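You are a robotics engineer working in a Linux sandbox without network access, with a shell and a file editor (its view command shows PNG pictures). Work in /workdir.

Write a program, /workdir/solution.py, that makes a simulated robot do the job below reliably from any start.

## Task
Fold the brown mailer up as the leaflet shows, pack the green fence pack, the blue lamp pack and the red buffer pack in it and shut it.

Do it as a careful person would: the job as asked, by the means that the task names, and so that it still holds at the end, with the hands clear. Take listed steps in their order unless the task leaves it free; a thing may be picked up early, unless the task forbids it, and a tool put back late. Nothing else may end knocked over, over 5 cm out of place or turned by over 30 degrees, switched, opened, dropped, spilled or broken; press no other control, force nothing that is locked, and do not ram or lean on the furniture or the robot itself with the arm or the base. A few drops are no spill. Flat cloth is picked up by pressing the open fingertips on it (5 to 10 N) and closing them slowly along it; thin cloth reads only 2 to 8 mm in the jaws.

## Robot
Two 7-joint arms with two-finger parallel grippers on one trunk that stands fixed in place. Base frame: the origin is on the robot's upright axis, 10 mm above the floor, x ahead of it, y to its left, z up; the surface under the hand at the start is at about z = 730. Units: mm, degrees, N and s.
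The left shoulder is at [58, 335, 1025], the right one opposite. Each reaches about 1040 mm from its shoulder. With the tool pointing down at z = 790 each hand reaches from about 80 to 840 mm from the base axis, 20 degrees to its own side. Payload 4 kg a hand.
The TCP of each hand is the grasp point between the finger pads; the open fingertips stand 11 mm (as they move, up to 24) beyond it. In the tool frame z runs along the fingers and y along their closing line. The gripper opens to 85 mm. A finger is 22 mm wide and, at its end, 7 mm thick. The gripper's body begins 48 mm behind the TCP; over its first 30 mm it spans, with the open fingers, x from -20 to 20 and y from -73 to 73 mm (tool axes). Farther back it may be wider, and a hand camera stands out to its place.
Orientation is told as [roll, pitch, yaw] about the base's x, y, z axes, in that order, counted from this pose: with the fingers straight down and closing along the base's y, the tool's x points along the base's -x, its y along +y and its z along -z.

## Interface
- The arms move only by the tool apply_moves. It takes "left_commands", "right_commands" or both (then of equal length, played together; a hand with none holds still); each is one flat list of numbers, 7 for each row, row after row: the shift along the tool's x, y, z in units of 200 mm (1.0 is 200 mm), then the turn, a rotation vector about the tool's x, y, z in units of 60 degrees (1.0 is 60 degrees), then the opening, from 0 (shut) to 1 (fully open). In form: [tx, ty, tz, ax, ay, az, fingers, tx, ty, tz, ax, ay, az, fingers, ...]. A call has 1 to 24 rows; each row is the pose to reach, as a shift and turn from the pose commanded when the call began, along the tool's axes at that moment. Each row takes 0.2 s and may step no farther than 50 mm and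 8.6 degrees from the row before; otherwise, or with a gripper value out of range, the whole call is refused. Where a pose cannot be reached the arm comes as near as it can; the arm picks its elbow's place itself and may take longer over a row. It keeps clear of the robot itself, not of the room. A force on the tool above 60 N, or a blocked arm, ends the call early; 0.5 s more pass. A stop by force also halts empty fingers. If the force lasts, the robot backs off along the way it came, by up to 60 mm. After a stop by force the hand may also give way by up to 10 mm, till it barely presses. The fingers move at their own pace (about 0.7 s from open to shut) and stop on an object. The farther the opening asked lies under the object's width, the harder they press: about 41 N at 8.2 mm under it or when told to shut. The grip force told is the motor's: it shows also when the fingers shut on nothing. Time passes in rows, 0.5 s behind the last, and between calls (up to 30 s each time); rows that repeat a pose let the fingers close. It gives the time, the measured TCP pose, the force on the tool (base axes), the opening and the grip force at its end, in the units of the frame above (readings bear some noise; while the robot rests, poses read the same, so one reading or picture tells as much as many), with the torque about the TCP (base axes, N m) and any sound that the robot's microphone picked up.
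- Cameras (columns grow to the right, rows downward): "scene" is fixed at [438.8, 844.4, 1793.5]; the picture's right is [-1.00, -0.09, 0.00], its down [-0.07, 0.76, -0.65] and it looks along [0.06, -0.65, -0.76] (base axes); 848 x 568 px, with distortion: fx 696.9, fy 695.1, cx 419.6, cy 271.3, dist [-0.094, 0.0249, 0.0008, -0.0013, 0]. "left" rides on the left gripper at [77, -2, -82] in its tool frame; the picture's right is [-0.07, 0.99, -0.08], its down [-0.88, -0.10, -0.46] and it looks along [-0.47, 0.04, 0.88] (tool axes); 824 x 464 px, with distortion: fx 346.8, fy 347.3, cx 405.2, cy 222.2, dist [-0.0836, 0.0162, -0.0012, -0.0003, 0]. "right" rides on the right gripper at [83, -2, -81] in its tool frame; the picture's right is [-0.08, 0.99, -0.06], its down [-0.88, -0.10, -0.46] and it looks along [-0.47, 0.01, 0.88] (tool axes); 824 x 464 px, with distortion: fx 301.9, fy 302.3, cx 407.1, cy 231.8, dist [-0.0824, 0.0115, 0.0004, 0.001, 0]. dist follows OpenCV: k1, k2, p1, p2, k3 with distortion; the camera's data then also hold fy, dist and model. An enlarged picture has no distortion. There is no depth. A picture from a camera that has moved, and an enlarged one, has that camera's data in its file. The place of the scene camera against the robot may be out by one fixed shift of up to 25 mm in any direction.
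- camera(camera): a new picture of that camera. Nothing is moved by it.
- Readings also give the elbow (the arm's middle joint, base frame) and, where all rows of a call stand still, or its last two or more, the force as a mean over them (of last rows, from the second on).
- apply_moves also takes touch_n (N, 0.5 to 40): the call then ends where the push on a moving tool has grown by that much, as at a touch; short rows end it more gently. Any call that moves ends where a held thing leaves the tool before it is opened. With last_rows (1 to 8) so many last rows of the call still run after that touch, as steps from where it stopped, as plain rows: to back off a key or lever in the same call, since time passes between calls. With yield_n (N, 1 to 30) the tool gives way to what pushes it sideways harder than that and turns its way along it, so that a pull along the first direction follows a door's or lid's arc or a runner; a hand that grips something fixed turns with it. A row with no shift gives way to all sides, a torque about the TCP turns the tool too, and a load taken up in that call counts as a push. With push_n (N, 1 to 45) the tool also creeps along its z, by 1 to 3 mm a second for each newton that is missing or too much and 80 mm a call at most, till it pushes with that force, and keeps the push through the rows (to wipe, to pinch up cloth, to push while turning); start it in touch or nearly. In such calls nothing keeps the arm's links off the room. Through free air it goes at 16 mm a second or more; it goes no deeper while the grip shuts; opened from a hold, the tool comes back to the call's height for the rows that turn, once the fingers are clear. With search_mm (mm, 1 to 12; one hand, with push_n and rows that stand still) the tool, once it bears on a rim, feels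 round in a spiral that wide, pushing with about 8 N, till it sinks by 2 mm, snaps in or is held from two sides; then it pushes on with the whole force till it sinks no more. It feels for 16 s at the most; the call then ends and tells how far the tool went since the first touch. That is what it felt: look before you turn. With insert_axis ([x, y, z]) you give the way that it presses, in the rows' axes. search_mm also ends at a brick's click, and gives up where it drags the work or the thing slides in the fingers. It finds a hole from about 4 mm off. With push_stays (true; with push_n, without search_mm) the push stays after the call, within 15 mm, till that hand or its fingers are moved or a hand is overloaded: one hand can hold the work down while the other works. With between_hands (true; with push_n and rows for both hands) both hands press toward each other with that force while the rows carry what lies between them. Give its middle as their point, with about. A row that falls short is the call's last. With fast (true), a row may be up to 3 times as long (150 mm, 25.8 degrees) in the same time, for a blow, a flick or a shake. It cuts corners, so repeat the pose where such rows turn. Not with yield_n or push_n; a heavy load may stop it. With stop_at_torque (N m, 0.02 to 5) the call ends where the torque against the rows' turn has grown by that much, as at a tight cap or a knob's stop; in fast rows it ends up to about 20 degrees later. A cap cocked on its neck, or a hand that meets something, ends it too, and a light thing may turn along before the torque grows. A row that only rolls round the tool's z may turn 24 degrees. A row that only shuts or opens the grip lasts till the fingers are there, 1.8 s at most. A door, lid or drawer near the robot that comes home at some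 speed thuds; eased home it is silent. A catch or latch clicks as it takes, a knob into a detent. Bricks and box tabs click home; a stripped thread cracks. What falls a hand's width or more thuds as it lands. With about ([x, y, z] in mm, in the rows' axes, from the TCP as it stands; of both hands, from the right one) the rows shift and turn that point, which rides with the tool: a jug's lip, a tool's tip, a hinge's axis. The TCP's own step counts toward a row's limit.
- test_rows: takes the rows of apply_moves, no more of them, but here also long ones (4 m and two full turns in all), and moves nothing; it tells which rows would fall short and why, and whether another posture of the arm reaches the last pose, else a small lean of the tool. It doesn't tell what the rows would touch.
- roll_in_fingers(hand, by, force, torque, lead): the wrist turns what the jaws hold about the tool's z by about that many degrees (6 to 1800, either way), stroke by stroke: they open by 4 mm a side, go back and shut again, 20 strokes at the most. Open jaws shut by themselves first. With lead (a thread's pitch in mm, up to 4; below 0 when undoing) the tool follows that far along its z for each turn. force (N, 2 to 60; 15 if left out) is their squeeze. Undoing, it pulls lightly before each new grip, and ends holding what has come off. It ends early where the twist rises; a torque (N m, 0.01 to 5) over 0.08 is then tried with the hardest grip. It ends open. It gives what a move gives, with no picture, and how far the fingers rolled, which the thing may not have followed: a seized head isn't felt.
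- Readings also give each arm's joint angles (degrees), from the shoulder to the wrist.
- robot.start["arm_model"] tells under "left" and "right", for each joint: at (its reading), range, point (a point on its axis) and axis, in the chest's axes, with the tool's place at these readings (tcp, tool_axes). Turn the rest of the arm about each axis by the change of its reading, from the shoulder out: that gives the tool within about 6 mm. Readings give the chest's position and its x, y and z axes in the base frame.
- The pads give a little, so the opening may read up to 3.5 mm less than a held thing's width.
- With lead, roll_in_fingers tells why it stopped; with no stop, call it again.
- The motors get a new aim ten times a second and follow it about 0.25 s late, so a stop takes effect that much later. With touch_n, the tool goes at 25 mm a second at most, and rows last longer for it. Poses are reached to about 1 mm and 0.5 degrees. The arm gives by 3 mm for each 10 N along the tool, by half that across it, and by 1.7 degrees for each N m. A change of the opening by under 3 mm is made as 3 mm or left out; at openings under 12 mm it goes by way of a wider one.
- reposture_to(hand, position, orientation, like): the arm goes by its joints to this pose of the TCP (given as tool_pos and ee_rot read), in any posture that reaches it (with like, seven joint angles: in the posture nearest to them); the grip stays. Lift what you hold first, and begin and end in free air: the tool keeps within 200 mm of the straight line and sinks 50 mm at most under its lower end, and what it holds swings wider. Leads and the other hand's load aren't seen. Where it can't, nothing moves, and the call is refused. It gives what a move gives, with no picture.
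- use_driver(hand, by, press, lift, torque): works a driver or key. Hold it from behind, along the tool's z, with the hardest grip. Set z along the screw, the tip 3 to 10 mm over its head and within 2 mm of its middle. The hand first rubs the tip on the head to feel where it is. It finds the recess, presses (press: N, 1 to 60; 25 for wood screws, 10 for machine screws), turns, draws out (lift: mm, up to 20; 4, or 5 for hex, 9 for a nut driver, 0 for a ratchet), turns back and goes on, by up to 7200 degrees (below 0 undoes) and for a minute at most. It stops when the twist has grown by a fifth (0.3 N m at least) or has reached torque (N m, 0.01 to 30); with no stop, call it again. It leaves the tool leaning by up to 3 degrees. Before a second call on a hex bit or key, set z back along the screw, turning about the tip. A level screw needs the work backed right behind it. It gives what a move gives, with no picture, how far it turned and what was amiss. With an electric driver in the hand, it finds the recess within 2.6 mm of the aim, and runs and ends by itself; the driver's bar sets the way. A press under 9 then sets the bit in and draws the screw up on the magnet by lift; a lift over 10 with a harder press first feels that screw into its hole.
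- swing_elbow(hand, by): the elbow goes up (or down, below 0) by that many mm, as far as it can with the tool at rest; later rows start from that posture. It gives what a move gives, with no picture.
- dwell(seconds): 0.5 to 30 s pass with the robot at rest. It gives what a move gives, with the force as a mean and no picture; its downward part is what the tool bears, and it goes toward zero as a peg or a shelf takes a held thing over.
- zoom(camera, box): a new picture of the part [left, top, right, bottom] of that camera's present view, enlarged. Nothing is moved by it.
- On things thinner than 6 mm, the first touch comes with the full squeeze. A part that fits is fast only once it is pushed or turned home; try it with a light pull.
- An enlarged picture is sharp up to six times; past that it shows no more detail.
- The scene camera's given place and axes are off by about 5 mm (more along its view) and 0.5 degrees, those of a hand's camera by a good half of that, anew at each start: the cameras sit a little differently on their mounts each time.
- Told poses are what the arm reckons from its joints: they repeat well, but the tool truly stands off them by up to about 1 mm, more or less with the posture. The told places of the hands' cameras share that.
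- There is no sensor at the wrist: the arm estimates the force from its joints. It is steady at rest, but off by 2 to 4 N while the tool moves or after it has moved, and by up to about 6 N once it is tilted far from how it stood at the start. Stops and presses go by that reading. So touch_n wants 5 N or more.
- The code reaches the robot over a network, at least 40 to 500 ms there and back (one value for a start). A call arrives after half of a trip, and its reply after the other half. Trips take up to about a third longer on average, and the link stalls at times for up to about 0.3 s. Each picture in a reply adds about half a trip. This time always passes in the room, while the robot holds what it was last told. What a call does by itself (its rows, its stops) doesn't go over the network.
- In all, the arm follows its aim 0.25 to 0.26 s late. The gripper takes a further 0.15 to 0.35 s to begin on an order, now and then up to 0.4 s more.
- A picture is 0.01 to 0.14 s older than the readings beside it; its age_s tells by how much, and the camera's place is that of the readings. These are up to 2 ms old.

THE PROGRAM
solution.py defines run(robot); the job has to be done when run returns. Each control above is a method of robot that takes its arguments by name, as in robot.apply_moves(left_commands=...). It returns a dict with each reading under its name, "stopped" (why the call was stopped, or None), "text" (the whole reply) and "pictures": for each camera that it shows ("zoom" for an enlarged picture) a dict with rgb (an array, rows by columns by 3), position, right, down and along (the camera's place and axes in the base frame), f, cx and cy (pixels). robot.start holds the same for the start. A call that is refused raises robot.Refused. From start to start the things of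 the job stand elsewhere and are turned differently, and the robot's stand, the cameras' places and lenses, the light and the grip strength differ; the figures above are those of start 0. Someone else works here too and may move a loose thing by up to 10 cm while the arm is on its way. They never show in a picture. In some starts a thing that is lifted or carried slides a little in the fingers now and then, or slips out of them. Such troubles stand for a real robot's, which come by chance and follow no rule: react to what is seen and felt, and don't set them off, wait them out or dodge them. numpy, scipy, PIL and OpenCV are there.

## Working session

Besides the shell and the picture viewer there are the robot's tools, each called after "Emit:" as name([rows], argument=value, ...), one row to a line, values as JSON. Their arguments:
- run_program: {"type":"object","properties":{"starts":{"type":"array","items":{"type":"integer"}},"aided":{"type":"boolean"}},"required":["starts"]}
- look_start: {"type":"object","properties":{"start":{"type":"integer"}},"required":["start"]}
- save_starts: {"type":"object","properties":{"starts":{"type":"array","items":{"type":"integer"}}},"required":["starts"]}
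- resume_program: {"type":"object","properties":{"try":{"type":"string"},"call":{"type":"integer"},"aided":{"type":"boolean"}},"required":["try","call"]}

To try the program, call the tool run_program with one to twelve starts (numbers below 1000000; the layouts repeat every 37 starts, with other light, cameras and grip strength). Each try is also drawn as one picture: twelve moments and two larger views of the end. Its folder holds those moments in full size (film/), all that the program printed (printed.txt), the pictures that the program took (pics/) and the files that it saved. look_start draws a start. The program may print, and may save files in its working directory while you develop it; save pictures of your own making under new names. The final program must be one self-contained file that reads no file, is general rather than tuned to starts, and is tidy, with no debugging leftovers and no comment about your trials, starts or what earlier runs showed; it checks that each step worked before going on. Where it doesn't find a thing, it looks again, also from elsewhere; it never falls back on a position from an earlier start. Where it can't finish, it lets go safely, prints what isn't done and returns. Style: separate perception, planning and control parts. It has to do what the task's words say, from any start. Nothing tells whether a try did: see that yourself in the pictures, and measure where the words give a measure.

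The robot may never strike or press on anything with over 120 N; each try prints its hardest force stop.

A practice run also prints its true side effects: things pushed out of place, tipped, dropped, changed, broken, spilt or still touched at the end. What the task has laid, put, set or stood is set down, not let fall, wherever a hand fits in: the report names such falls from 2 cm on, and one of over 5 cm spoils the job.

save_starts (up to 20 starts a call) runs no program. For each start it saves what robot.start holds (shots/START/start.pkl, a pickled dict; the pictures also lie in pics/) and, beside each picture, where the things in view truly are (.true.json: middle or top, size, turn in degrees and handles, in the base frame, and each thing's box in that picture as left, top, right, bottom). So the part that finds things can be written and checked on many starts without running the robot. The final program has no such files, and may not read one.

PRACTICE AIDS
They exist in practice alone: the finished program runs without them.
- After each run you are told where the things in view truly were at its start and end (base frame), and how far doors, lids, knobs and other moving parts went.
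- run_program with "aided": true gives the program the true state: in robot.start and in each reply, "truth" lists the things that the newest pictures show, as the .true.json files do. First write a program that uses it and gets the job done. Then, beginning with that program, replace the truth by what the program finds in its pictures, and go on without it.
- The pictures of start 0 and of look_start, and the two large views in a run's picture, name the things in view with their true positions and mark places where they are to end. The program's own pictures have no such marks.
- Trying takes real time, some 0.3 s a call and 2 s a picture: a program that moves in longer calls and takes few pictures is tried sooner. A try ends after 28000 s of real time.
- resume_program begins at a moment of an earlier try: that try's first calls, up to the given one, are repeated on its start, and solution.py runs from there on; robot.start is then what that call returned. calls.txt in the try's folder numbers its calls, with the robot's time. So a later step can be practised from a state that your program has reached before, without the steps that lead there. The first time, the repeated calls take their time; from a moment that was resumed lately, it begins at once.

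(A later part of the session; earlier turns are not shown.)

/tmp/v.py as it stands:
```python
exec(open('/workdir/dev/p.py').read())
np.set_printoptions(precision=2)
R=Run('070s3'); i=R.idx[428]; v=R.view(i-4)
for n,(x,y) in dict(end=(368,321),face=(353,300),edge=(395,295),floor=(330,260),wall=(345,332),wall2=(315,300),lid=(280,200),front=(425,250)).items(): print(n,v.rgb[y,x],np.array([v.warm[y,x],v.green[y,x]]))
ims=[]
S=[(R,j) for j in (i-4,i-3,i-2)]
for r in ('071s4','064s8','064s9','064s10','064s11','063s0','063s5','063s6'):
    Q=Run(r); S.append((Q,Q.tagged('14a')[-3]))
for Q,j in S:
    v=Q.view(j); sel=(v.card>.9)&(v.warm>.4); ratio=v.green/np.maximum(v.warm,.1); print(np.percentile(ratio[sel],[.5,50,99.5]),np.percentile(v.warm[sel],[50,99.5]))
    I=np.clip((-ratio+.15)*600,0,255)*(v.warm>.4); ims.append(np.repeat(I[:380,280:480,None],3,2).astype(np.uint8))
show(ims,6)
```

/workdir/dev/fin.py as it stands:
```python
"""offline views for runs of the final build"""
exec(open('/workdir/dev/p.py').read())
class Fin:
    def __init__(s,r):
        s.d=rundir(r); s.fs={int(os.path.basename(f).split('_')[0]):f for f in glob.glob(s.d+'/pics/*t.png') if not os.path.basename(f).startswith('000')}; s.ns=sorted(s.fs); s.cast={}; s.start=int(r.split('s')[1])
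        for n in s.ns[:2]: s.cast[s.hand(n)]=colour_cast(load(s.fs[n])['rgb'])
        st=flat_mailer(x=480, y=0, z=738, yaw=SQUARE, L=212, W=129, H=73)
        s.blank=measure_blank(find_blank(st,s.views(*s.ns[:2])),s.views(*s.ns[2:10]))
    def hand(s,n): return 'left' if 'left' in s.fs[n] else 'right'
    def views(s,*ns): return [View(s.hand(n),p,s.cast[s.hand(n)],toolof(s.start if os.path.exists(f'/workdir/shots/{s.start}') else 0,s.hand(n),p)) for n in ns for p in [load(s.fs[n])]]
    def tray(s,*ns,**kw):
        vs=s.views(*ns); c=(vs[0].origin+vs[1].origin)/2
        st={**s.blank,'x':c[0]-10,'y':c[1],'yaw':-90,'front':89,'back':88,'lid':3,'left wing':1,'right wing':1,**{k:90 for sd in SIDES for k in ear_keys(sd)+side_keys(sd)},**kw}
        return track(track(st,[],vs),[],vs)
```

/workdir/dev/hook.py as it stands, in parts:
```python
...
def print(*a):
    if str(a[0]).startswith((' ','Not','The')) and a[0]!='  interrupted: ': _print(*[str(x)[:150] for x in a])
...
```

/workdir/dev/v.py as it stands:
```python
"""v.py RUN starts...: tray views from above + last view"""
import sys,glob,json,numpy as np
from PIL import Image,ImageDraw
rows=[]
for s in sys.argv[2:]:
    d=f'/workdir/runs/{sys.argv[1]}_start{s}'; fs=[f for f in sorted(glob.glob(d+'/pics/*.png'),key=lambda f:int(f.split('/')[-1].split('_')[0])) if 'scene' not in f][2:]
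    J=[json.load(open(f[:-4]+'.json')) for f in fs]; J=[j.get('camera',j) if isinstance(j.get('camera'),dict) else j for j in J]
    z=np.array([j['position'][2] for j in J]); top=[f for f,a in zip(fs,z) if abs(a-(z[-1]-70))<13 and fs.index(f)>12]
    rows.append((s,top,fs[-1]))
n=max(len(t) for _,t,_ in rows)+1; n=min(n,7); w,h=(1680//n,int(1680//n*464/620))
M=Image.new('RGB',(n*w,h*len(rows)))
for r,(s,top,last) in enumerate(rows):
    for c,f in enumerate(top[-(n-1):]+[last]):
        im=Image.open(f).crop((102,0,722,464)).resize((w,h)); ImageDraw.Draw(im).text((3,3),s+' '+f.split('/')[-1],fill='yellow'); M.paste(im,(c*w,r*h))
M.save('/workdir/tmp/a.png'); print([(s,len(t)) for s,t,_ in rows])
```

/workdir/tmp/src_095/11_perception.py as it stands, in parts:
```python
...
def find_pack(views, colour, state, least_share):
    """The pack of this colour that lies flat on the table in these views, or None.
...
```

View /workdir/tmp/b.png

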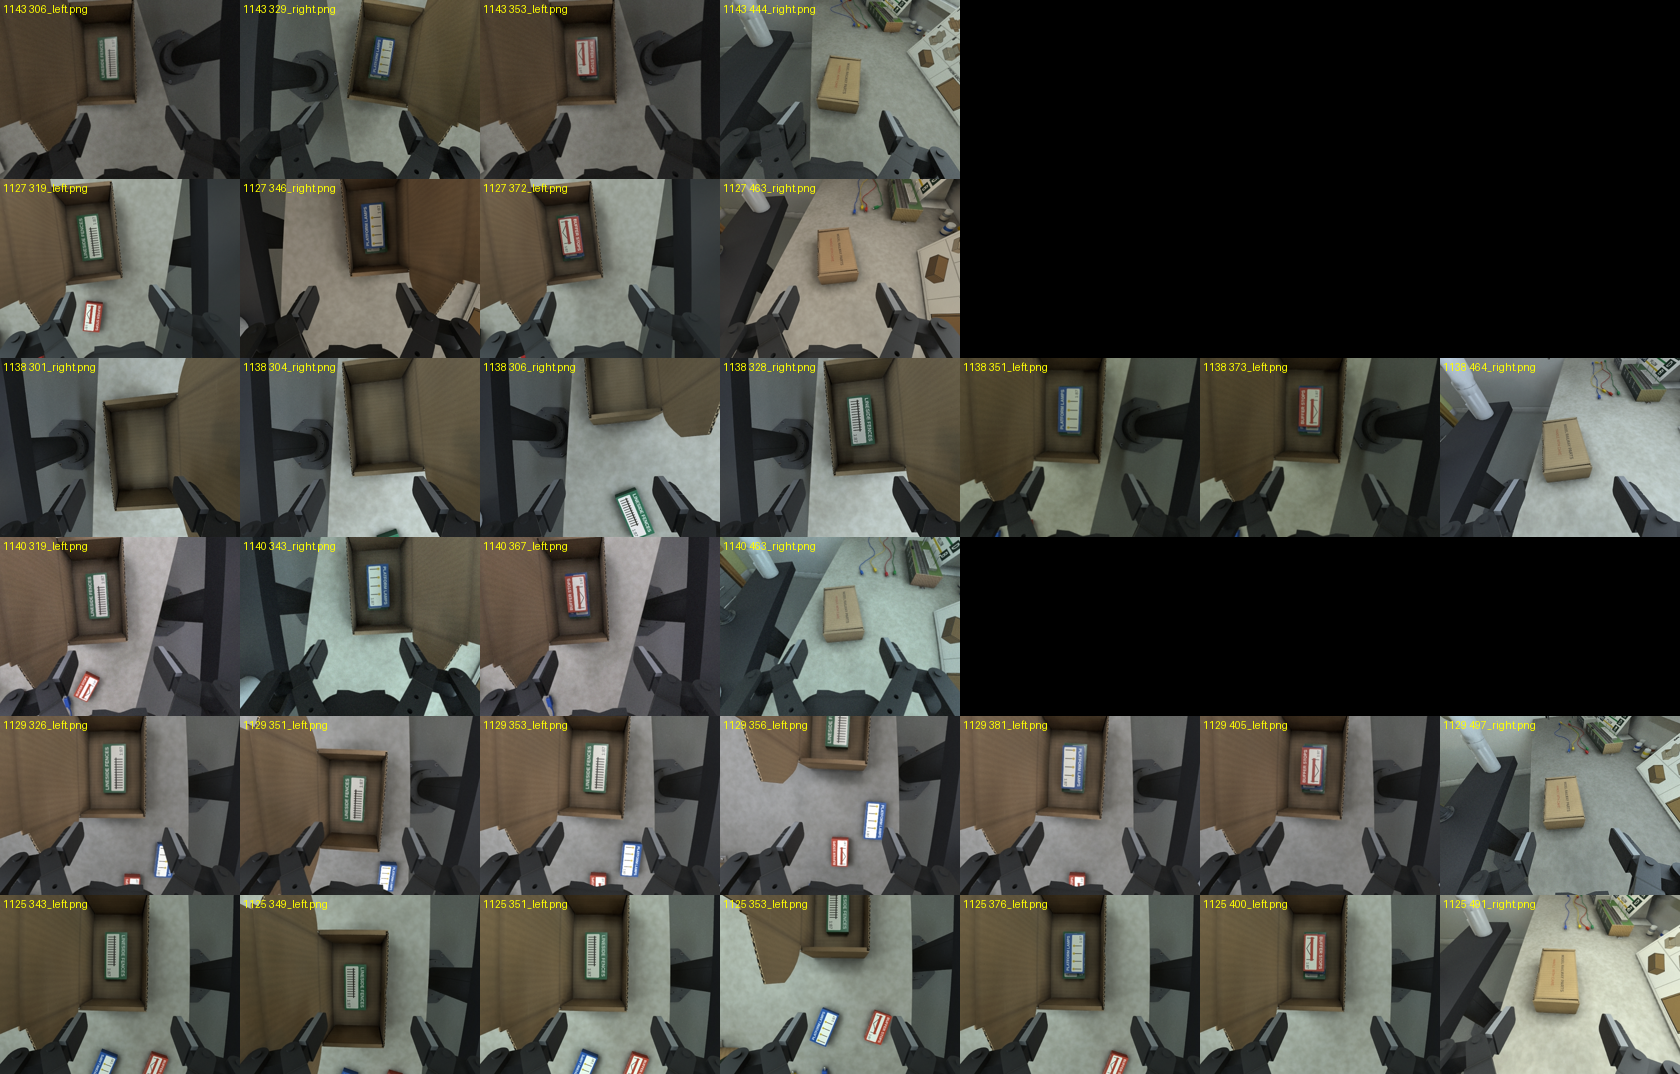

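```bash
cd /workdir && cat > tmp/g.py <<'E'
exec(open('/workdir/dev/fin.py').read())
R=Fin('095s1138')
for n in (273,276,281,291,294,312,314):
    p=find_pack(R.views(n),'green',R.blank,.45); print(n,p and np.round(p,0))
R=Fin('087s28'); print([n for n in R.ns if 265<n<300])
for n in [n for n in R.ns if 265<n<290 and R.hand(n)=='right']:
    p=find_pack(R.views(n),'green',R.blank,.45); print(n,p and np.round(p,0))
E
python3 tmp/g.py; sed -n 228,250p runs/095_start1138/calls.txt | tr '\n' ';'
```

```text
273 None
276 [ 476. -336.  754.  108.    0.  117.   55.   16.]
281 [ 476. -337.  754.  108.    0.  116.   56.   17.]
291 [ 538. -308.  754.  110.    0.  116.   56.   17.]
294 None
312 [ 539. -306.  754.  110.    0.  117.   55.   17.]
314 [ 538. -307.  754.  110.    0.  116.   56.   17.]
[270, 271, 273, 274, 279, 295, 297, 298]
271 None
274 [ 475. -338.  754.  108.    0.  117.   55.   17.]
279 [ 475. -339.  754.  108.    0.  116.   56.   17.]
228 502.7 s apply_moves;229 503.9 s apply_moves;230 505.3 s apply_moves;231 509.0 s apply_moves;232 509.1 s camera;233 509.3 s camera;234 511.2 s apply_moves;235 511.3 s camera;236 511.5 s camera;237 513.3 s reposture_to;238 514.5 s reposture_to;239 516.1 s apply_moves;240 516.2 s camera;241 517.7 s apply_moves;242 519.6 s apply_moves;243 522.6 s apply_moves;244 525.8 s apply_moves;245 528.9 s apply_moves;246 529.0 s camera;247 531.0 s apply_moves;248 531.1 s camera;249 532.3 s apply_moves;250 532.4 s camera;
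```

Emit:
run_program(starts=[1111,1114,1121,1124,1115,1113])

```text
start 1111: the program ran to its end; ended at 820 s after 390 calls; force stops 0; side effects: none; picture: runs/096_start1111/film.png
truly, at the start (base frame, mm): brown mailer middle [547.0, 126.0, 746.0], turned -149.0 degrees; green fence pack middle [471.0, 398.0, 752.0], turned -43.0 degrees; brown mailer inside top [549.0, 122.0, 747.0], turned -149.0 degrees; blue lamp pack middle [534.0, -269.0, 752.0], turned 99.0 degrees; red buffer pack middle [347.0, 400.0, 752.0], turned 105.0 degrees; brown mailer right back ear middle [491.0, -25.0, 746.0], turned to 0.0 degrees (shut 90.0, open 0.0); brown mailer right lid wing middle [553.0, -106.0, 746.0], turned to 0.0 degrees (shut 90.0, open 0.0); brown mailer right wall top middle [398.0, 35.0, 746.0], turned to 0.0 degrees (shut 90.0, open 0.0); brown mailer right inner wall middle [365.0, 15.0, 746.0], turned to -0.0 degrees (shut 90.0, open 0.0); brown mailer right outer wall middle [431.0, 55.0, 746.0], turned to -0.0 degrees (shut 90.0, open 0.0); brown mailer front wall middle [494.0, 212.0, 746.0], turned to 0.0 degrees (shut 90.0, open 0.0); blue plug middle [472.0, 531.0, 751.0], turned 123.0 degrees; brown mailer left front ear middle [603.0, 277.0, 746.0], turned to -0.0 degrees (shut 90.0, open 0.0); brown mailer back wall middle [600.0, 39.0, 746.0], turned to -0.0 degrees (shut 90.0, open 0.0); brown mailer right front ear middle [387.0, 145.0, 746.0], turned to -0.0 degrees (shut 90.0, open 0.0); brown mailer lid middle [651.0, -46.0, 746.0], turned to 0.0 degrees (shut 90.0, open 0.0)
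truly, at the end (base frame, mm): brown mailer right wall top middle [513.0, -31.0, 816.0], turned to 93.3 degrees (shut 90.0, open 0.0); brown mailer left wall top middle [494.0, 163.0, 816.0], turned to 93.2 degrees (shut 90.0, open 0.0); brown mailer right outer wall middle [514.0, -34.0, 781.0], turned to 89.6 degrees (shut 90.0, open 0.0); brown mailer right lid wing middle [513.0, -21.0, 788.0], turned to 93.1 degrees (shut 90.0, open 0.0); brown mailer left outer wall middle [494.0, 166.0, 781.0], turned to 89.6 degrees (shut 90.0, open 0.0); brown mailer left lid wing middle [496.0, 153.0, 788.0], turned to 93.0 degrees (shut 90.0, open 0.0); brown mailer right inner wall middle [513.0, -27.0, 781.0], turned to 86.1 degrees (shut 90.0, open 0.0); brown mailer left inner wall middle [494.0, 159.0, 781.0], turned to 86.2 degrees (shut 90.0, open 0.0); brown mailer lid middle [504.0, 66.0, 814.0], turned to 91.0 degrees (shut 90.0, open 0.0); brown mailer back wall middle [568.0, 72.0, 781.0], turned to 91.1 degrees (shut 90.0, open 0.0); brown mailer front wall middle [438.0, 59.0, 781.0], turned to 89.3 degrees (shut 90.0, open 0.0); brown mailer tuck flap middle [441.0, 60.0, 780.0], turned to 88.7 degrees (shut 90.0, open 0.0); red plug middle [571.0, 514.0, 751.0], turned 166.0 degrees; blue plug middle [472.0, 531.0, 751.0], turned 123.0 degrees; yellow plug middle [528.0, 558.0, 751.0], turned -69.0 degrees; green plug middle [601.0, 577.0, 751.0], turned -147.0 degrees
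truly, parts that move: brown mailer right back ear turns from 90 (shut) to 0 (open) degrees: 0 at the start, -13.2 to 152.2 on the way, 89.6 at the end; brown mailer right lid wing turns from 90 (shut) to 0 (open) degrees: 0 at the start, 0 to 156.2 on the way, 93.1 at the end; brown mailer right wall top turns from 90 (shut) to 0 (open) degrees: 0 at the start, 0 to 99.6 on the way, 93.3 at the end; brown mailer right inner wall turns from 90 (shut) to 0 (open) degrees: -0 at the start, -0 to 99.4 on the way, 86.1 at the end; brown mailer right outer wall turns from 90 (shut) to 0 (open) degrees: -0 at the start, -0 to 90.3 on the way, 89.6 at the end; brown mailer front wall turns from 90 (shut) to 0 (open) degrees: 0 at the start, 0 to 143.2 on the way, 89.3 at the end; brown mailer left front ear turns from 90 (shut) to 0 (open) degrees: -0 at the start, -18.7 to 150.4 on the way, 89.6 at the end; brown mailer back wall turns from 90 (shut) to 0 (open) degrees: -0 at the start, -0 to 142.3 on the way, 91.1 at the end
find the mailer
fold the front wall up
lift the back wall
fold the back wall up
square the mailer up
fold the left ears in
fold the right ears in
lift the left wall
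lift the right wall
square the mailer up
lock one side wall
lock the other side wall
put the green pack in
put the blue pack in
put the red pack in
fold the tuck flap
fold the left wing
fold the right wing
shut the lid
The mailer is folded, packed and shut.

start 1114: the program ran to its end; ended at 850 s after 430 calls; force stops 0; side effects: none; picture: runs/096_start1114/film.png
truly, at the start (base frame, mm): brown mailer middle [386.0, -65.0, 746.0], turned -79.0 degrees; green fence pack middle [320.0, 275.0, 753.0], turned -82.0 degrees; brown mailer inside top [391.0, -64.0, 748.0], turned -79.0 degrees; blue lamp pack middle [390.0, 289.0, 752.0], turned -79.0 degrees; red buffer pack middle [333.0, -420.0, 752.0], turned -64.0 degrees; brown mailer left back ear middle [459.0, 83.0, 746.0], turned to 0.0 degrees (shut 90.0, open 0.0); brown mailer left inner wall middle [344.0, 143.0, 746.0], turned to 0.0 degrees (shut 90.0, open 0.0); brown mailer left wall top middle [352.0, 107.0, 746.0], turned to 0.0 degrees (shut 90.0, open 0.0); brown mailer left outer wall middle [359.0, 71.0, 746.0], turned to 0.0 degrees (shut 90.0, open 0.0); brown mailer right outer wall middle [414.0, -201.0, 746.0], turned to 0.0 degrees (shut 90.0, open 0.0); brown mailer right wall top middle [421.0, -238.0, 746.0], turned to 0.0 degrees (shut 90.0, open 0.0); brown mailer right inner wall middle [428.0, -274.0, 746.0], turned to 0.0 degrees (shut 90.0, open 0.0); brown mailer left lid wing middle [561.0, 91.0, 746.0], turned to 0.0 degrees (shut 90.0, open 0.0); brown mailer right front ear middle [313.0, -214.0, 746.0], turned to -0.0 degrees (shut 90.0, open 0.0); brown mailer right back ear middle [511.0, -174.0, 746.0], turned to 0.0 degrees (shut 90.0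, open 0.0); blue plug middle [441.0, 362.0, 751.0], turned 63.0 degrees
truly, at the end (base frame, mm): brown mailer left wall top middle [512.0, 67.0, 814.0], turned to 89.7 degrees (shut 90.0, open 0.0); brown mailer right wall top middle [511.0, -135.0, 814.0], turned to 93.1 degrees (shut 90.0, open 0.0); brown mailer left outer wall middle [512.0, 71.0, 781.0], turned to 89.6 degrees (shut 90.0, open 0.0); brown mailer right outer wall middle [511.0, -139.0, 781.0], turned to 89.6 degrees (shut 90.0, open 0.0); brown mailer left lid wing middle [513.0, 58.0, 787.0], turned to 93.1 degrees (shut 90.0, open 0.0); brown mailer right lid wing middle [512.0, -125.0, 787.0], turned to 94.0 degrees (shut 90.0, open 0.0); brown mailer left inner wall middle [512.0, 64.0, 781.0], turned to 89.7 degrees (shut 90.0, open 0.0); brown mailer right inner wall middle [511.0, -132.0, 780.0], turned to 86.3 degrees (shut 90.0, open 0.0); red plug middle [619.0, 314.0, 751.0], turned 3.0 degrees; brown mailer lid middle [511.0, -34.0, 812.0], turned to 90.9 degrees (shut 90.0, open 0.0); blue plug middle [441.0, 362.0, 751.0], turned 63.0 degrees; green plug middle [579.0, 373.0, 751.0], turned 105.0 degrees; brown mailer back wall middle [579.0, -34.0, 780.0], turned to 91.1 degrees (shut 90.0, open 0.0); yellow plug middle [538.0, 404.0, 751.0], turned 73.0 degrees; brown mailer tuck flap middle [446.0, -34.0, 779.0], turned to 88.8 degrees (shut 90.0, open 0.0); brown mailer front wall middle [443.0, -34.0, 780.0], turned to 89.2 degrees (shut 90.0, open 0.0)
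truly, parts that move: brown mailer left back ear turns from 90 (shut) to 0 (open) degrees: 0 at the start, -6.8 to 148.6 on the way, 89.6 at the end; brown mailer left inner wall turns from 90 (shut) to 0 (open) degrees: 0 at the start, 0 to 99.4 on the way, 89.7 at the end; brown mailer left wall top turns from 90 (shut) to 0 (open) degrees: 0 at the start, 0 to 97.9 on the way, 89.7 at the end; brown mailer left outer wall turns from 90 (shut) to 0 (open) degrees: 0 at the start, 0 to 90.4 on the way, 89.6 at the end; brown mailer right outer wall turns from 90 (shut) to 0 (open) degrees: 0 at the start, 0 to 90.3 on the way, 89.6 at the end; brown mailer right wall top turns from 90 (shut) to 0 (open) degrees: 0 at the start, 0 to 99.4 on the way, 93.1 at the end; brown mailer right inner wall turns from 90 (shut) to 0 (open) degrees: 0 at the start, -0.1 to 99.4 on the way, 86.3 at the end; brown mailer left lid wing turns from 90 (shut) to 0 (open) degrees: 0 at the start, 0 to 156.5 on the way, 93.1 at the end
find the mailer
fold the front wall up
lift the back wall
fold the back wall up
square the mailer up
fold the left ears in
fold the right ears in
lift the left wall
lift the right wall
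square the mailer up
lock one side wall
lock the other side wall
put the green pack in
put the blue pack in
put the red pack in
  interrupted: the right hand does not hold what it should
fold the tuck flap
fold the left wing
fold the right wing
shut the lid
The mailer is folded, packed and shut.

start 1121: the program ran to its end; ended at 874 s after 420 calls; force stops 0; side effects: none; picture: runs/096_start1121/film.png
truly, at the start (base frame, mm): brown mailer middle [568.0, 118.0, 740.0], turned -67.0 degrees; green fence pack middle [554.0, -185.0, 748.0], turned 104.0 degrees; brown mailer inside top [572.0, 119.0, 742.0], turned -67.0 degrees; blue lamp pack middle [413.0, 470.0, 747.0], turned -83.0 degrees; red buffer pack middle [550.0, 428.0, 747.0], turned 128.0 degrees; brown mailer right front ear middle [533.0, -41.0, 740.0], turned to -0.0 degrees (shut 90.0, open 0.0); brown mailer front wall middle [481.0, 80.0, 740.0], turned to 0.0 degrees (shut 90.0, open 0.0); brown mailer right outer wall middle [624.0, -14.0, 740.0], turned to -0.0 degrees (shut 90.0, open 0.0); brown mailer right wall top middle [639.0, -49.0, 740.0], turned to 0.0 degrees (shut 90.0, open 0.0); brown mailer left inner wall middle [483.0, 319.0, 740.0], turned to 0.0 degrees (shut 90.0, open 0.0); brown mailer right inner wall middle [653.0, -84.0, 740.0], turned to 0.0 degrees (shut 90.0, open 0.0); brown mailer left wall top middle [498.0, 284.0, 740.0], turned to 0.0 degrees (shut 90.0, open 0.0); brown mailer left outer wall middle [513.0, 249.0, 740.0], turned to -0.0 degrees (shut 90.0, open 0.0); brown mailer left front ear middle [430.0, 202.0, 740.0], turned to -0.0 degrees (shut 90.0, open 0.0); brown mailer left back ear middle [604.0, 276.0, 740.0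], turned to 0.0 degrees (shut 90.0, open 0.0); brown mailer right back ear middle [707.0, 33.0, 740.0], turned to 0.0 degrees (shut 90.0, open 0.0)
truly, at the end (base frame, mm): brown mailer left wall top middle [566.0, 154.0, 810.0], turned to 92.8 degrees (shut 90.0, open 0.0); brown mailer right wall top middle [571.0, -55.0, 810.0], turned to 91.3 degrees (shut 90.0, open 0.0); brown mailer left outer wall middle [566.0, 158.0, 775.0], turned to 89.6 degrees (shut 90.0, open 0.0); brown mailer left lid wing middle [567.0, 145.0, 782.0], turned to 93.3 degrees (shut 90.0, open 0.0); brown mailer right outer wall middle [571.0, -59.0, 775.0], turned to 89.6 degrees (shut 90.0, open 0.0); brown mailer left inner wall middle [566.0, 151.0, 775.0], turned to 86.7 degrees (shut 90.0, open 0.0); brown mailer right lid wing middle [572.0, -46.0, 782.0], turned to 93.1 degrees (shut 90.0, open 0.0); brown mailer right inner wall middle [571.0, -51.0, 775.0], turned to 88.1 degrees (shut 90.0, open 0.0); brown mailer lid middle [569.0, 50.0, 807.0], turned to 91.1 degrees (shut 90.0, open 0.0); brown mailer back wall middle [628.0, 51.0, 775.0], turned to 91.1 degrees (shut 90.0, open 0.0); brown mailer tuck flap middle [510.0, 48.0, 774.0], turned to 88.5 degrees (shut 90.0, open 0.0); brown mailer front wall middle [507.0, 48.0, 775.0], turned to 89.3 degrees (shut 90.0, open 0.0); green t-shirt middle [748.0, -386.0, 771.0], its own corners (two of the hem, then the upper outer ends) [[827.0, -377.0, 740.0], [755.0, -390.0, 740.0], [693.0, -291.0, 740.0], [808.0, -460.0, 740.0]], the middle of its top edge [663.0, -369.0, 744.0], 20% lying open; blue plug middle [625.0, 548.0, 745.0], turned 79.0 degrees; red plug middle [697.0, 542.0, 745.0], turned 176.0 degrees; yellow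 plug middle [653.0, 577.0, 745.0], turned 153.0 degrees
truly, parts that move: brown mailer right front ear turns from 90 (shut) to 0 (open) degrees: -0 at the start, -13.5 to 151 on the way, 89.5 at the end; brown mailer front wall turns from 90 (shut) to 0 (open) degrees: 0 at the start, 0 to 141.6 on the way, 89.3 at the end; brown mailer right outer wall turns from 90 (shut) to 0 (open) degrees: -0 at the start, -0 to 90.3 on the way, 89.6 at the end; brown mailer right wall top turns from 90 (shut) to 0 (open) degrees: 0 at the start, 0 to 99.5 on the way, 91.3 at the end; brown mailer left inner wall turns from 90 (shut) to 0 (open) degrees: 0 at the start, 0 to 99.3 on the way, 86.7 at the end; brown mailer right inner wall turns from 90 (shut) to 0 (open) degrees: 0 at the start, -0.2 to 99.4 on the way, 88.1 at the end; brown mailer left wall top turns from 90 (shut) to 0 (open) degrees: 0 at the start, 0 to 99.5 on the way, 92.8 at the end; brown mailer left outer wall turns from 90 (shut) to 0 (open) degrees: -0 at the start, -0 to 90.3 on the way, 89.6 at the end
find the mailer
fold the front wall up
lift the back wall
fold the back wall up
square the mailer up
fold the left ears in
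fold the right ears in
lift the left wall
lift the right wall
square the mailer up
lock one side wall
lock the other side wall
put the green pack in
put the blue pack in
put the red pack in
fold the tuck flap
fold the left wing
fold the right wing
shut the lid
The mailer is folded, packed and shut.

start 1124: the program ran to its end; ended at 863 s after 392 calls; force stops 0; side effects: none; picture: runs/096_start1124/film.png
truly, at the start (base frame, mm): brown mailer middle [518.0, -63.0, 732.0], turned -53.0 degrees; green fence pack middle [470.0, 298.0, 738.0], turned 96.0 degrees; brown mailer inside top [522.0, -60.0, 733.0], turned -53.0 degrees; blue lamp pack middle [502.0, -393.0, 739.0], turned 109.0 degrees; red buffer pack middle [384.0, 255.0, 738.0], turned -103.0 degrees; brown mailer left back ear middle [518.0, 93.0, 732.0], turned to 0.0 degrees (shut 90.0, open 0.0); brown mailer right front ear middle [518.0, -219.0, 732.0], turned to -0.0 degrees (shut 90.0, open 0.0); brown mailer left lid wing middle [601.0, 142.0, 732.0], turned to 0.0 degrees (shut 90.0, open 0.0); brown mailer right outer wall middle [599.0, -170.0, 732.0], turned to 0.0 degrees (shut 90.0, open 0.0); brown mailer front wall middle [442.0, -120.0, 732.0], turned to 0.0 degrees (shut 90.0, open 0.0); brown mailer right wall top middle [622.0, -200.0, 732.0], turned to 0.0 degrees (shut 90.0, open 0.0); brown mailer left inner wall middle [393.0, 103.0, 732.0], turned to 0.0 degrees (shut 90.0, open 0.0); brown mailer left wall top middle [415.0, 74.0, 732.0], turned to 0.0 degrees (shut 90.0, open 0.0); brown mailer left outer wall middle [438.0, 44.0, 732.0], turned to 0.0 degrees (shut 90.0, open 0.0); brown mailer right inner wall middle [644.0, -229.0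, 732.0], turned to 0.0 degrees (shut 90.0, open 0.0); brown mailer right back ear middle [669.0, -106.0, 732.0], turned to 0.0 degrees (shut 90.0, open 0.0)
truly, at the end (base frame, mm): brown mailer right wall top middle [527.0, -148.0, 799.0], turned to 93.6 degrees (shut 90.0, open 0.0); brown mailer left wall top middle [532.0, 46.0, 799.0], turned to 91.3 degrees (shut 90.0, open 0.0); brown mailer right outer wall middle [527.0, -151.0, 766.0], turned to 89.6 degrees (shut 90.0, open 0.0); brown mailer left outer wall middle [532.0, 50.0, 766.0], turned to 89.6 degrees (shut 90.0, open 0.0); brown mailer right lid wing middle [529.0, -139.0, 772.0], turned to 92.6 degrees (shut 90.0, open 0.0); brown mailer left lid wing middle [533.0, 37.0, 772.0], turned to 92.8 degrees (shut 90.0, open 0.0); brown mailer right inner wall middle [527.0, -144.0, 766.0], turned to 85.8 degrees (shut 90.0, open 0.0); brown mailer left inner wall middle [532.0, 43.0, 766.0], turned to 88.1 degrees (shut 90.0, open 0.0); brown mailer lid middle [530.0, -51.0, 797.0], turned to 91.1 degrees (shut 90.0, open 0.0); brown mailer back wall middle [591.0, -52.0, 766.0], turned to 91.1 degrees (shut 90.0, open 0.0); blue plug middle [539.0, 387.0, 737.0], turned 73.0 degrees; brown mailer front wall middle [468.0, -49.0, 765.0], turned to 89.3 degrees (shut 90.0, open 0.0); brown mailer tuck flap middle [471.0, -49.0, 765.0], turned to 88.5 degrees (shut 90.0, open 0.0); red plug middle [553.0, 392.0, 737.0], turned 8.0 degrees; yellow plug middle [571.0, 435.0, 737.0], turned 133.0 degrees; green t-shirt middle [724.0, -524.0, 762.0], its own corners (two of the hem, then the upper outer ends) [[802.0, -510.0, 732.0], [731.0, -527.0, 732.0], [663.0, -432.0, 732.0], [788.0, -594.0, 732.0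]], the middle of its top edge [638.0, -512.0, 735.0], 20% lying open
truly, parts that move: brown mailer left back ear turns from 90 (shut) to 0 (open) degrees: 0 at the start, -7.4 to 147.9 on the way, 89.6 at the end; brown mailer right front ear turns from 90 (shut) to 0 (open) degrees: -0 at the start, -19.6 to 151.5 on the way, 89.5 at the end; brown mailer left lid wing turns from 90 (shut) to 0 (open) degrees: 0 at the start, 0 to 155.7 on the way, 92.8 at the end; brown mailer right outer wall turns from 90 (shut) to 0 (open) degrees: 0 at the start, 0 to 90.4 on the way, 89.6 at the end; brown mailer front wall turns from 90 (shut) to 0 (open) degrees: 0 at the start, 0 to 143.6 on the way, 89.3 at the end; brown mailer right wall top turns from 90 (shut) to 0 (open) degrees: 0 at the start, 0 to 99.5 on the way, 93.6 at the end; brown mailer left inner wall turns from 90 (shut) to 0 (open) degrees: 0 at the start, 0 to 98.7 on the way, 88.1 at the end; brown mailer left wall top turns from 90 (shut) to 0 (open) degrees: 0 at the start, 0 to 99.2 on the way, 91.3 at the end
find the mailer
fold the front wall up
lift the back wall
fold the back wall up
square the mailer up
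fold the left ears in
fold the right ears in
lift the left wall
lift the right wall
square the mailer up
lock one side wall
lock the other side wall
put the green pack in
put the blue pack in
put the red pack in
fold the tuck flap
fold the left wing
fold the right wing
shut the lid
The mailer is folded, packed and shut.

start 1115: the program ran to its end; ended at 892 s after 414 calls; force stops 0; side effects: none; picture: runs/096_start1115/film.png
truly, at the start (base frame, mm): brown mailer middle [404.0, -86.0, 732.0], turned -95.0 degrees; green fence pack middle [350.0, -455.0, 740.0], turned -73.0 degrees; brown mailer inside top [408.0, -86.0, 734.0], turned -95.0 degrees; blue lamp pack middle [286.0, 231.0, 739.0], turned -61.0 degrees; red buffer pack middle [393.0, 263.0, 739.0], turned -80.0 degrees; brown mailer left inner wall middle [426.0, 147.0, 732.0], turned to 0.0 degrees (shut 90.0, open 0.0); brown mailer left wall top middle [422.0, 104.0, 732.0], turned to 0.0 degrees (shut 90.0, open 0.0); brown mailer left back ear middle [521.0, 37.0, 732.0], turned to 0.0 degrees (shut 90.0, open 0.0); brown mailer left outer wall middle [418.0, 61.0, 732.0], turned to 0.0 degrees (shut 90.0, open 0.0); blue plug middle [447.0, 350.0, 737.0], turned 66.0 degrees; red plug middle [539.0, 376.0, 737.0], turned -175.0 degrees; brown mailer left lid wing middle [627.0, 20.0, 732.0], turned to 0.0 degrees (shut 90.0, open 0.0); green plug middle [581.0, 407.0, 737.0], turned 70.0 degrees; yellow plug middle [498.0, 419.0, 737.0], turned 163.0 degrees; brown mailer left front ear middle [312.0, 57.0, 732.0], turned to -0.0 degrees (shut 90.0, open 0.0); brown mailer right outer wall middle [390.0, -233.0, 732.0], turned to 0.0 degrees (shut 90.0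, open 0.0)
truly, at the end (base frame, mm): brown mailer right wall top middle [489.0, -121.0, 813.0], turned to 92.3 degrees (shut 90.0, open 0.0); brown mailer left wall top middle [476.0, 87.0, 813.0], turned to 93.7 degrees (shut 90.0, open 0.0); brown mailer right outer wall middle [489.0, -124.0, 773.0], turned to 89.7 degrees (shut 90.0, open 0.0); brown mailer right lid wing middle [489.0, -111.0, 780.0], turned to 93.7 degrees (shut 90.0, open 0.0); brown mailer left outer wall middle [476.0, 90.0, 773.0], turned to 89.7 degrees (shut 90.0, open 0.0); brown mailer left lid wing middle [478.0, 77.0, 780.0], turned to 93.1 degrees (shut 90.0, open 0.0); brown mailer right inner wall middle [489.0, -117.0, 773.0], turned to 87.2 degrees (shut 90.0, open 0.0); brown mailer left inner wall middle [477.0, 83.0, 773.0], turned to 85.8 degrees (shut 90.0, open 0.0); blue plug middle [447.0, 350.0, 737.0], turned 66.0 degrees; brown mailer lid middle [483.0, -17.0, 810.0], turned to 91.1 degrees (shut 90.0, open 0.0); red plug middle [539.0, 376.0, 737.0], turned -175.0 degrees; brown mailer back wall middle [548.0, -13.0, 773.0], turned to 90.9 degrees (shut 90.0, open 0.0); brown mailer front wall middle [416.0, -21.0, 772.0], turned to 89.4 degrees (shut 90.0, open 0.0); brown mailer tuck flap middle [419.0, -21.0, 771.0], turned to 88.6 degrees (shut 90.0, open 0.0); yellow plug middle [498.0, 419.0, 737.0], turned 163.0 degrees; green plug middle [581.0, 407.0, 737.0], turned 70.0 degrees
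truly, parts that move: brown mailer left inner wall turns from 90 (shut) to 0 (open) degrees: 0 at the start, 0 to 99.3 on the way, 85.8 at the end; brown mailer left wall top turns from 90 (shut) to 0 (open) degrees: 0 at the start, 0 to 99.5 on the way, 93.7 at the end; brown mailer left back ear turns from 90 (shut) to 0 (open) degrees: 0 at the start, -9.1 to 146.9 on the way, 89.6 at the end; brown mailer left outer wall turns from 90 (shut) to 0 (open) degrees: 0 at the start, 0 to 90.3 on the way, 89.7 at the end; brown mailer left lid wing turns from 90 (shut) to 0 (open) degrees: 0 at the start, 0 to 156.8 on the way, 93.1 at the end; brown mailer left front ear turns from 90 (shut) to 0 (open) degrees: -0 at the start, -18.3 to 151.6 on the way, 89.6 at the end; brown mailer right outer wall turns from 90 (shut) to 0 (open) degrees: 0 at the start, -0.1 to 90.3 on the way, 89.7 at the end; brown mailer right back ear turns from 90 (shut) to 0 (open) degrees: 0 at the start, -9.1 to 152 on the way, 89.6 at the end
find the mailer
fold the front wall up
lift the back wall
fold the back wall up
square the mailer up
fold the left ears in
fold the right ears in
lift the left wall
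lift the right wall
square the mailer up
lock one side wall
lock the other side wall
put the green pack in
put the blue pack in
put the red pack in
fold the tuck flap
fold the left wing
fold the right wing
shut the lid
The mailer is folded, packed and shut.

start 1113: the program ran to its end; ended at 850 s after 412 calls; force stops 0; side effects: none; picture: runs/096_start1113/film.png
truly, at the start (base frame, mm): brown mailer middle [484.0, 88.0, 746.0], turned -114.0 degrees; green fence pack middle [464.0, 444.0, 753.0], turned -73.0 degrees; brown mailer inside top [487.0, 87.0, 747.0], turned -114.0 degrees; blue lamp pack middle [439.0, -224.0, 752.0], turned -99.0 degrees; red buffer pack middle [326.0, 451.0, 753.0], turned -67.0 degrees; brown mailer right outer wall middle [425.0, -43.0, 746.0], turned to -0.0 degrees (shut 90.0, open 0.0); brown mailer right front ear middle [343.0, 8.0, 746.0], turned to -0.0 degrees (shut 90.0, open 0.0); brown mailer right wall top middle [408.0, -80.0, 746.0], turned to 0.0 degrees (shut 90.0, open 0.0); brown mailer right inner wall middle [392.0, -116.0, 746.0], turned to 0.0 degrees (shut 90.0, open 0.0); brown mailer right back ear middle [518.0, -71.0, 746.0], turned to 0.0 degrees (shut 90.0, open 0.0); blue plug middle [520.0, 599.0, 751.0], turned 77.0 degrees; brown mailer front wall middle [395.0, 128.0, 746.0], turned to 0.0 degrees (shut 90.0, open 0.0); yellow plug middle [526.0, 642.0, 751.0], turned 101.0 degrees; red plug middle [618.0, 596.0, 751.0], turned -165.0 degrees; brown mailer back wall middle [573.0, 49.0, 746.0], turned to -0.0 degrees (shut 90.0, open 0.0); green plug middle [633.0, 615.0, 751.0], turned 159.0 degrees
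truly, at the end (base frame, mm): brown mailer left wall top middle [488.0, 142.0, 819.0], turned to 93.1 degrees (shut 90.0, open 0.0); brown mailer right wall top middle [503.0, -66.0, 819.0], turned to 92.4 degrees (shut 90.0, open 0.0); brown mailer left outer wall middle [488.0, 145.0, 783.0], turned to 89.6 degrees (shut 90.0, open 0.0); brown mailer right outer wall middle [503.0, -70.0, 783.0], turned to 89.6 degrees (shut 90.0, open 0.0); brown mailer left lid wing middle [490.0, 132.0, 789.0], turned to 92.8 degrees (shut 90.0, open 0.0); brown mailer right lid wing middle [504.0, -57.0, 789.0], turned to 93.3 degrees (shut 90.0, open 0.0); brown mailer left inner wall middle [489.0, 138.0, 783.0], turned to 86.4 degrees (shut 90.0, open 0.0); brown mailer right inner wall middle [503.0, -63.0, 783.0], turned to 87.0 degrees (shut 90.0, open 0.0); brown mailer lid middle [496.0, 38.0, 817.0], turned to 91.2 degrees (shut 90.0, open 0.0); brown mailer back wall middle [555.0, 42.0, 783.0], turned to 91.0 degrees (shut 90.0, open 0.0); brown mailer front wall middle [435.0, 33.0, 782.0], turned to 89.3 degrees (shut 90.0, open 0.0); brown mailer tuck flap middle [438.0, 34.0, 781.0], turned to 88.5 degrees (shut 90.0, open 0.0); green t-shirt middle [717.0, -353.0, 776.0], its own corners (two of the hem, then the upper outer ends) [[794.0, -338.0, 746.0], [724.0, -355.0, 745.0], [655.0, -261.0, 745.0], [781.0, -422.0, 745.0]], the middle of its top edge [631.0, -341.0, 749.0], 20% lying open; blue plug middle [520.0, 599.0, 751.0], turned 77.0 degrees; red plug middle [618.0, 596.0, 751.0], turned -165.0 degrees; green plug middle [633.0, 615.0, 751.0], turned 159.0 degrees
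truly, parts that move: brown mailer right outer wall turns from 90 (shut) to 0 (open) degrees: -0 at the start, -0 to 90.3 on the way, 89.6 at the end; brown mailer right front ear turns from 90 (shut) to 0 (open) degrees: -0 at the start, -17.6 to 152.1 on the way, 89.5 at the end; brown mailer right wall top turns from 90 (shut) to 0 (open) degrees: 0 at the start, 0 to 99.6 on the way, 92.4 at the end; brown mailer right inner wall turns from 90 (shut) to 0 (open) degrees: 0 at the start, 0 to 99.6 on the way, 87 at the end; brown mailer right back ear turns from 90 (shut) to 0 (open) degrees: 0 at the start, -8.7 to 151.5 on the way, 89.6 at the end; brown mailer front wall turns from 90 (shut) to 0 (open) degrees: 0 at the start, 0 to 142.9 on the way, 89.3 at the end; brown mailer back wall turns from 90 (shut) to 0 (open) degrees: -0 at the start, -0 to 140.2 on the way, 91 at the end; brown mailer left front ear turns from 90 (shut) to 0 (open) degrees: -0 at the start, -17.6 to 149.7 on the way, 89.5 at the end
find the mailer
fold the front wall up
lift the back wall
fold the back wall up
square the mailer up
fold the left ears in
fold the right ears in
lift the left wall
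lift the right wall
square the mailer up
lock one side wall
lock the other side wall
put the green pack in
put the blue pack in
put the red pack in
fold the tuck flap
fold the left wing
fold the right wing
shut the lid
The mailer is folded, packed and shut.
```

```bash
cd /workdir && cmp solution.py tmp/final_095.py && echo same && python3 dev/v.py 096 1111 1114 1121 1124 1115 1113; ls tmp/a.png; wc -l solution.py
```

```text
same
[('1111', 3), ('1114', 10), ('1121', 3), ('1124', 3), ('1115', 3), ('1113', 3)]
tmp/a.png
1731 solution.py
```

View /workdir/tmp/a.png

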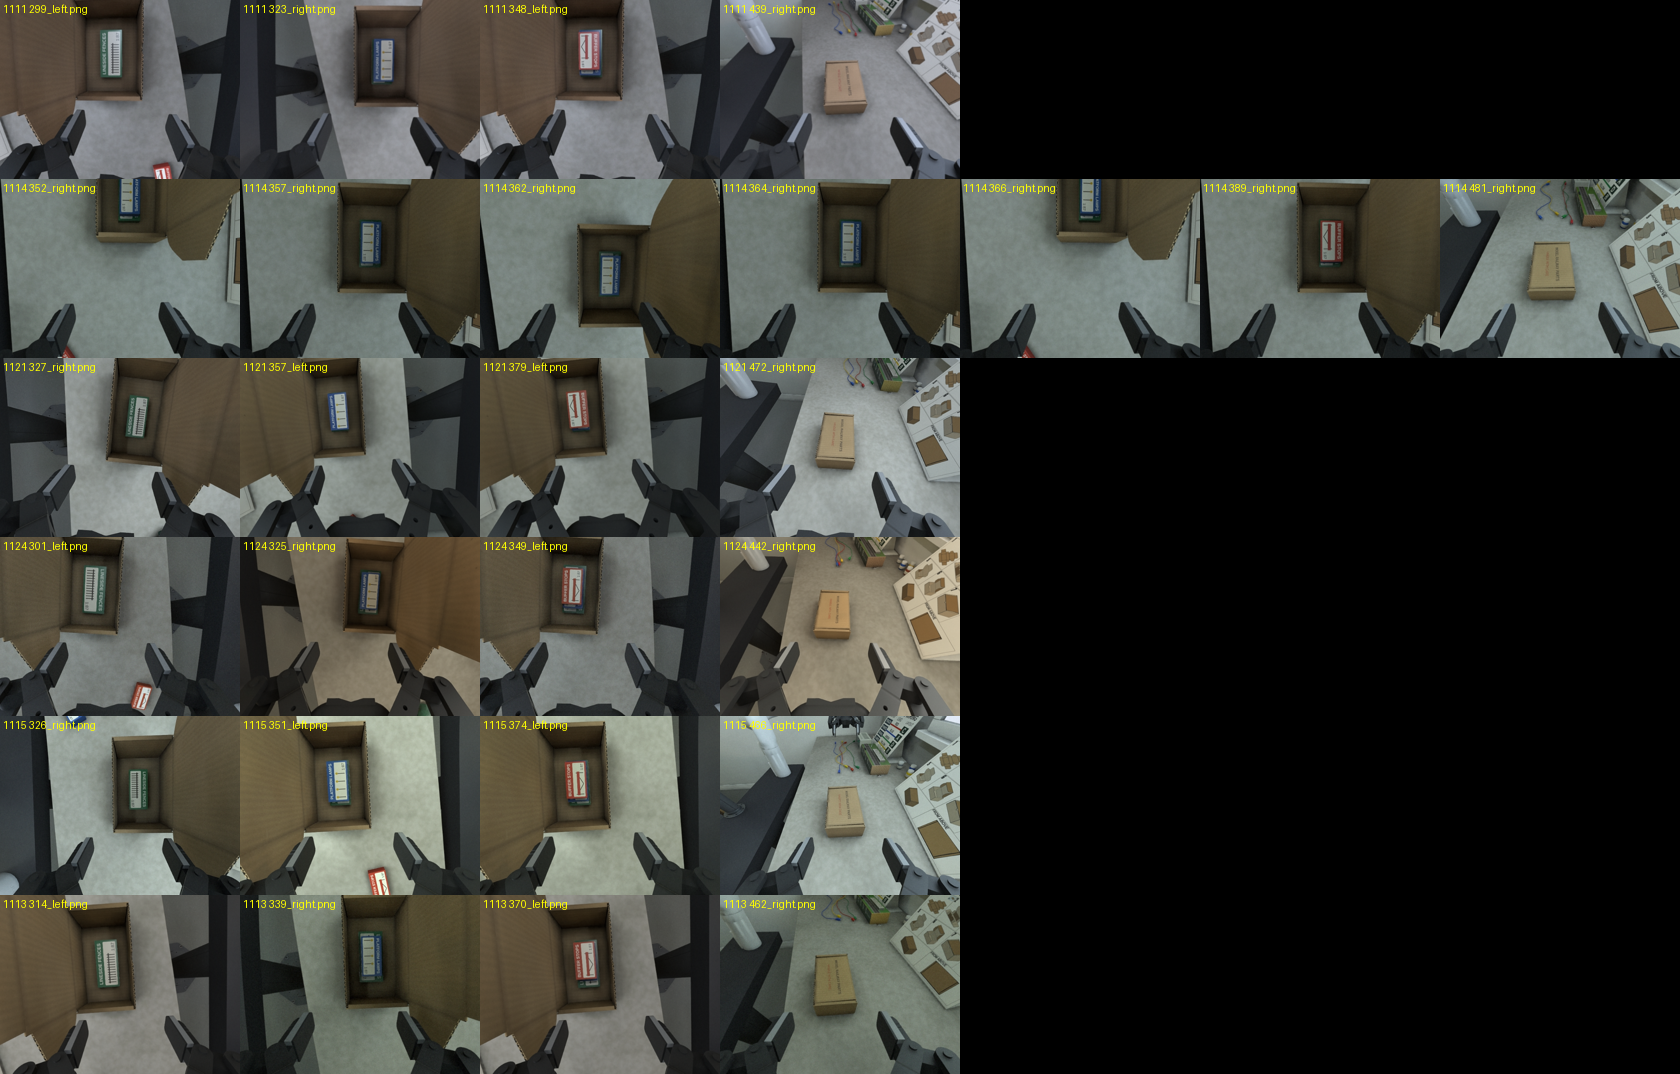

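```bash
cd /workdir && cat dev/v.py; ls; ls -d tries/*096* runs/*096* 2>/dev/null
```

```text
"""v.py RUN starts...: tray views from above + last view"""
import sys,glob,json,numpy as np
from PIL import Image,ImageDraw
rows=[]
for s in sys.argv[2:]:
    d=f'/workdir/runs/{sys.argv[1]}_start{s}'; fs=[f for f in sorted(glob.glob(d+'/pics/*.png'),key=lambda f:int(f.split('/')[-1].split('_')[0])) if 'scene' not in f][2:]
    J=[json.load(open(f[:-4]+'.json')) for f in fs]; J=[j.get('camera',j) if isinstance(j.get('camera'),dict) else j for j in J]
    z=np.array([j['position'][2] for j in J]); top=[f for f,a in zip(fs,z) if abs(a-(z[-1]-70))<13 and fs.index(f)>12]
    rows.append((s,top,fs[-1]))
n=max(len(t) for _,t,_ in rows)+1; n=min(n,7); w,h=(1680//n,int(1680//n*464/620))
M=Image.new('RGB',(n*w,h*len(rows)))
for r,(s,top,last) in enumerate(rows):
    for c,f in enumerate(top[-(n-1):]+[last]):
        im=Image.open(f).crop((102,0,722,464)).resize((w,h)); ImageDraw.Draw(im).text((3,3),s+' '+f.split('/')[-1],fill='yellow'); M.paste(im,(c*w,r*h))
M.save('/workdir/tmp/a.png'); print([(s,len(t)) for s,t,_ in rows])
dev
pics
runs
shots
solution.py
src
start0
tmp
runs/096_start1111
runs/096_start1113
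runs/096_start1114
runs/096_start1115
runs/096_start1121
runs/096_start1124
```

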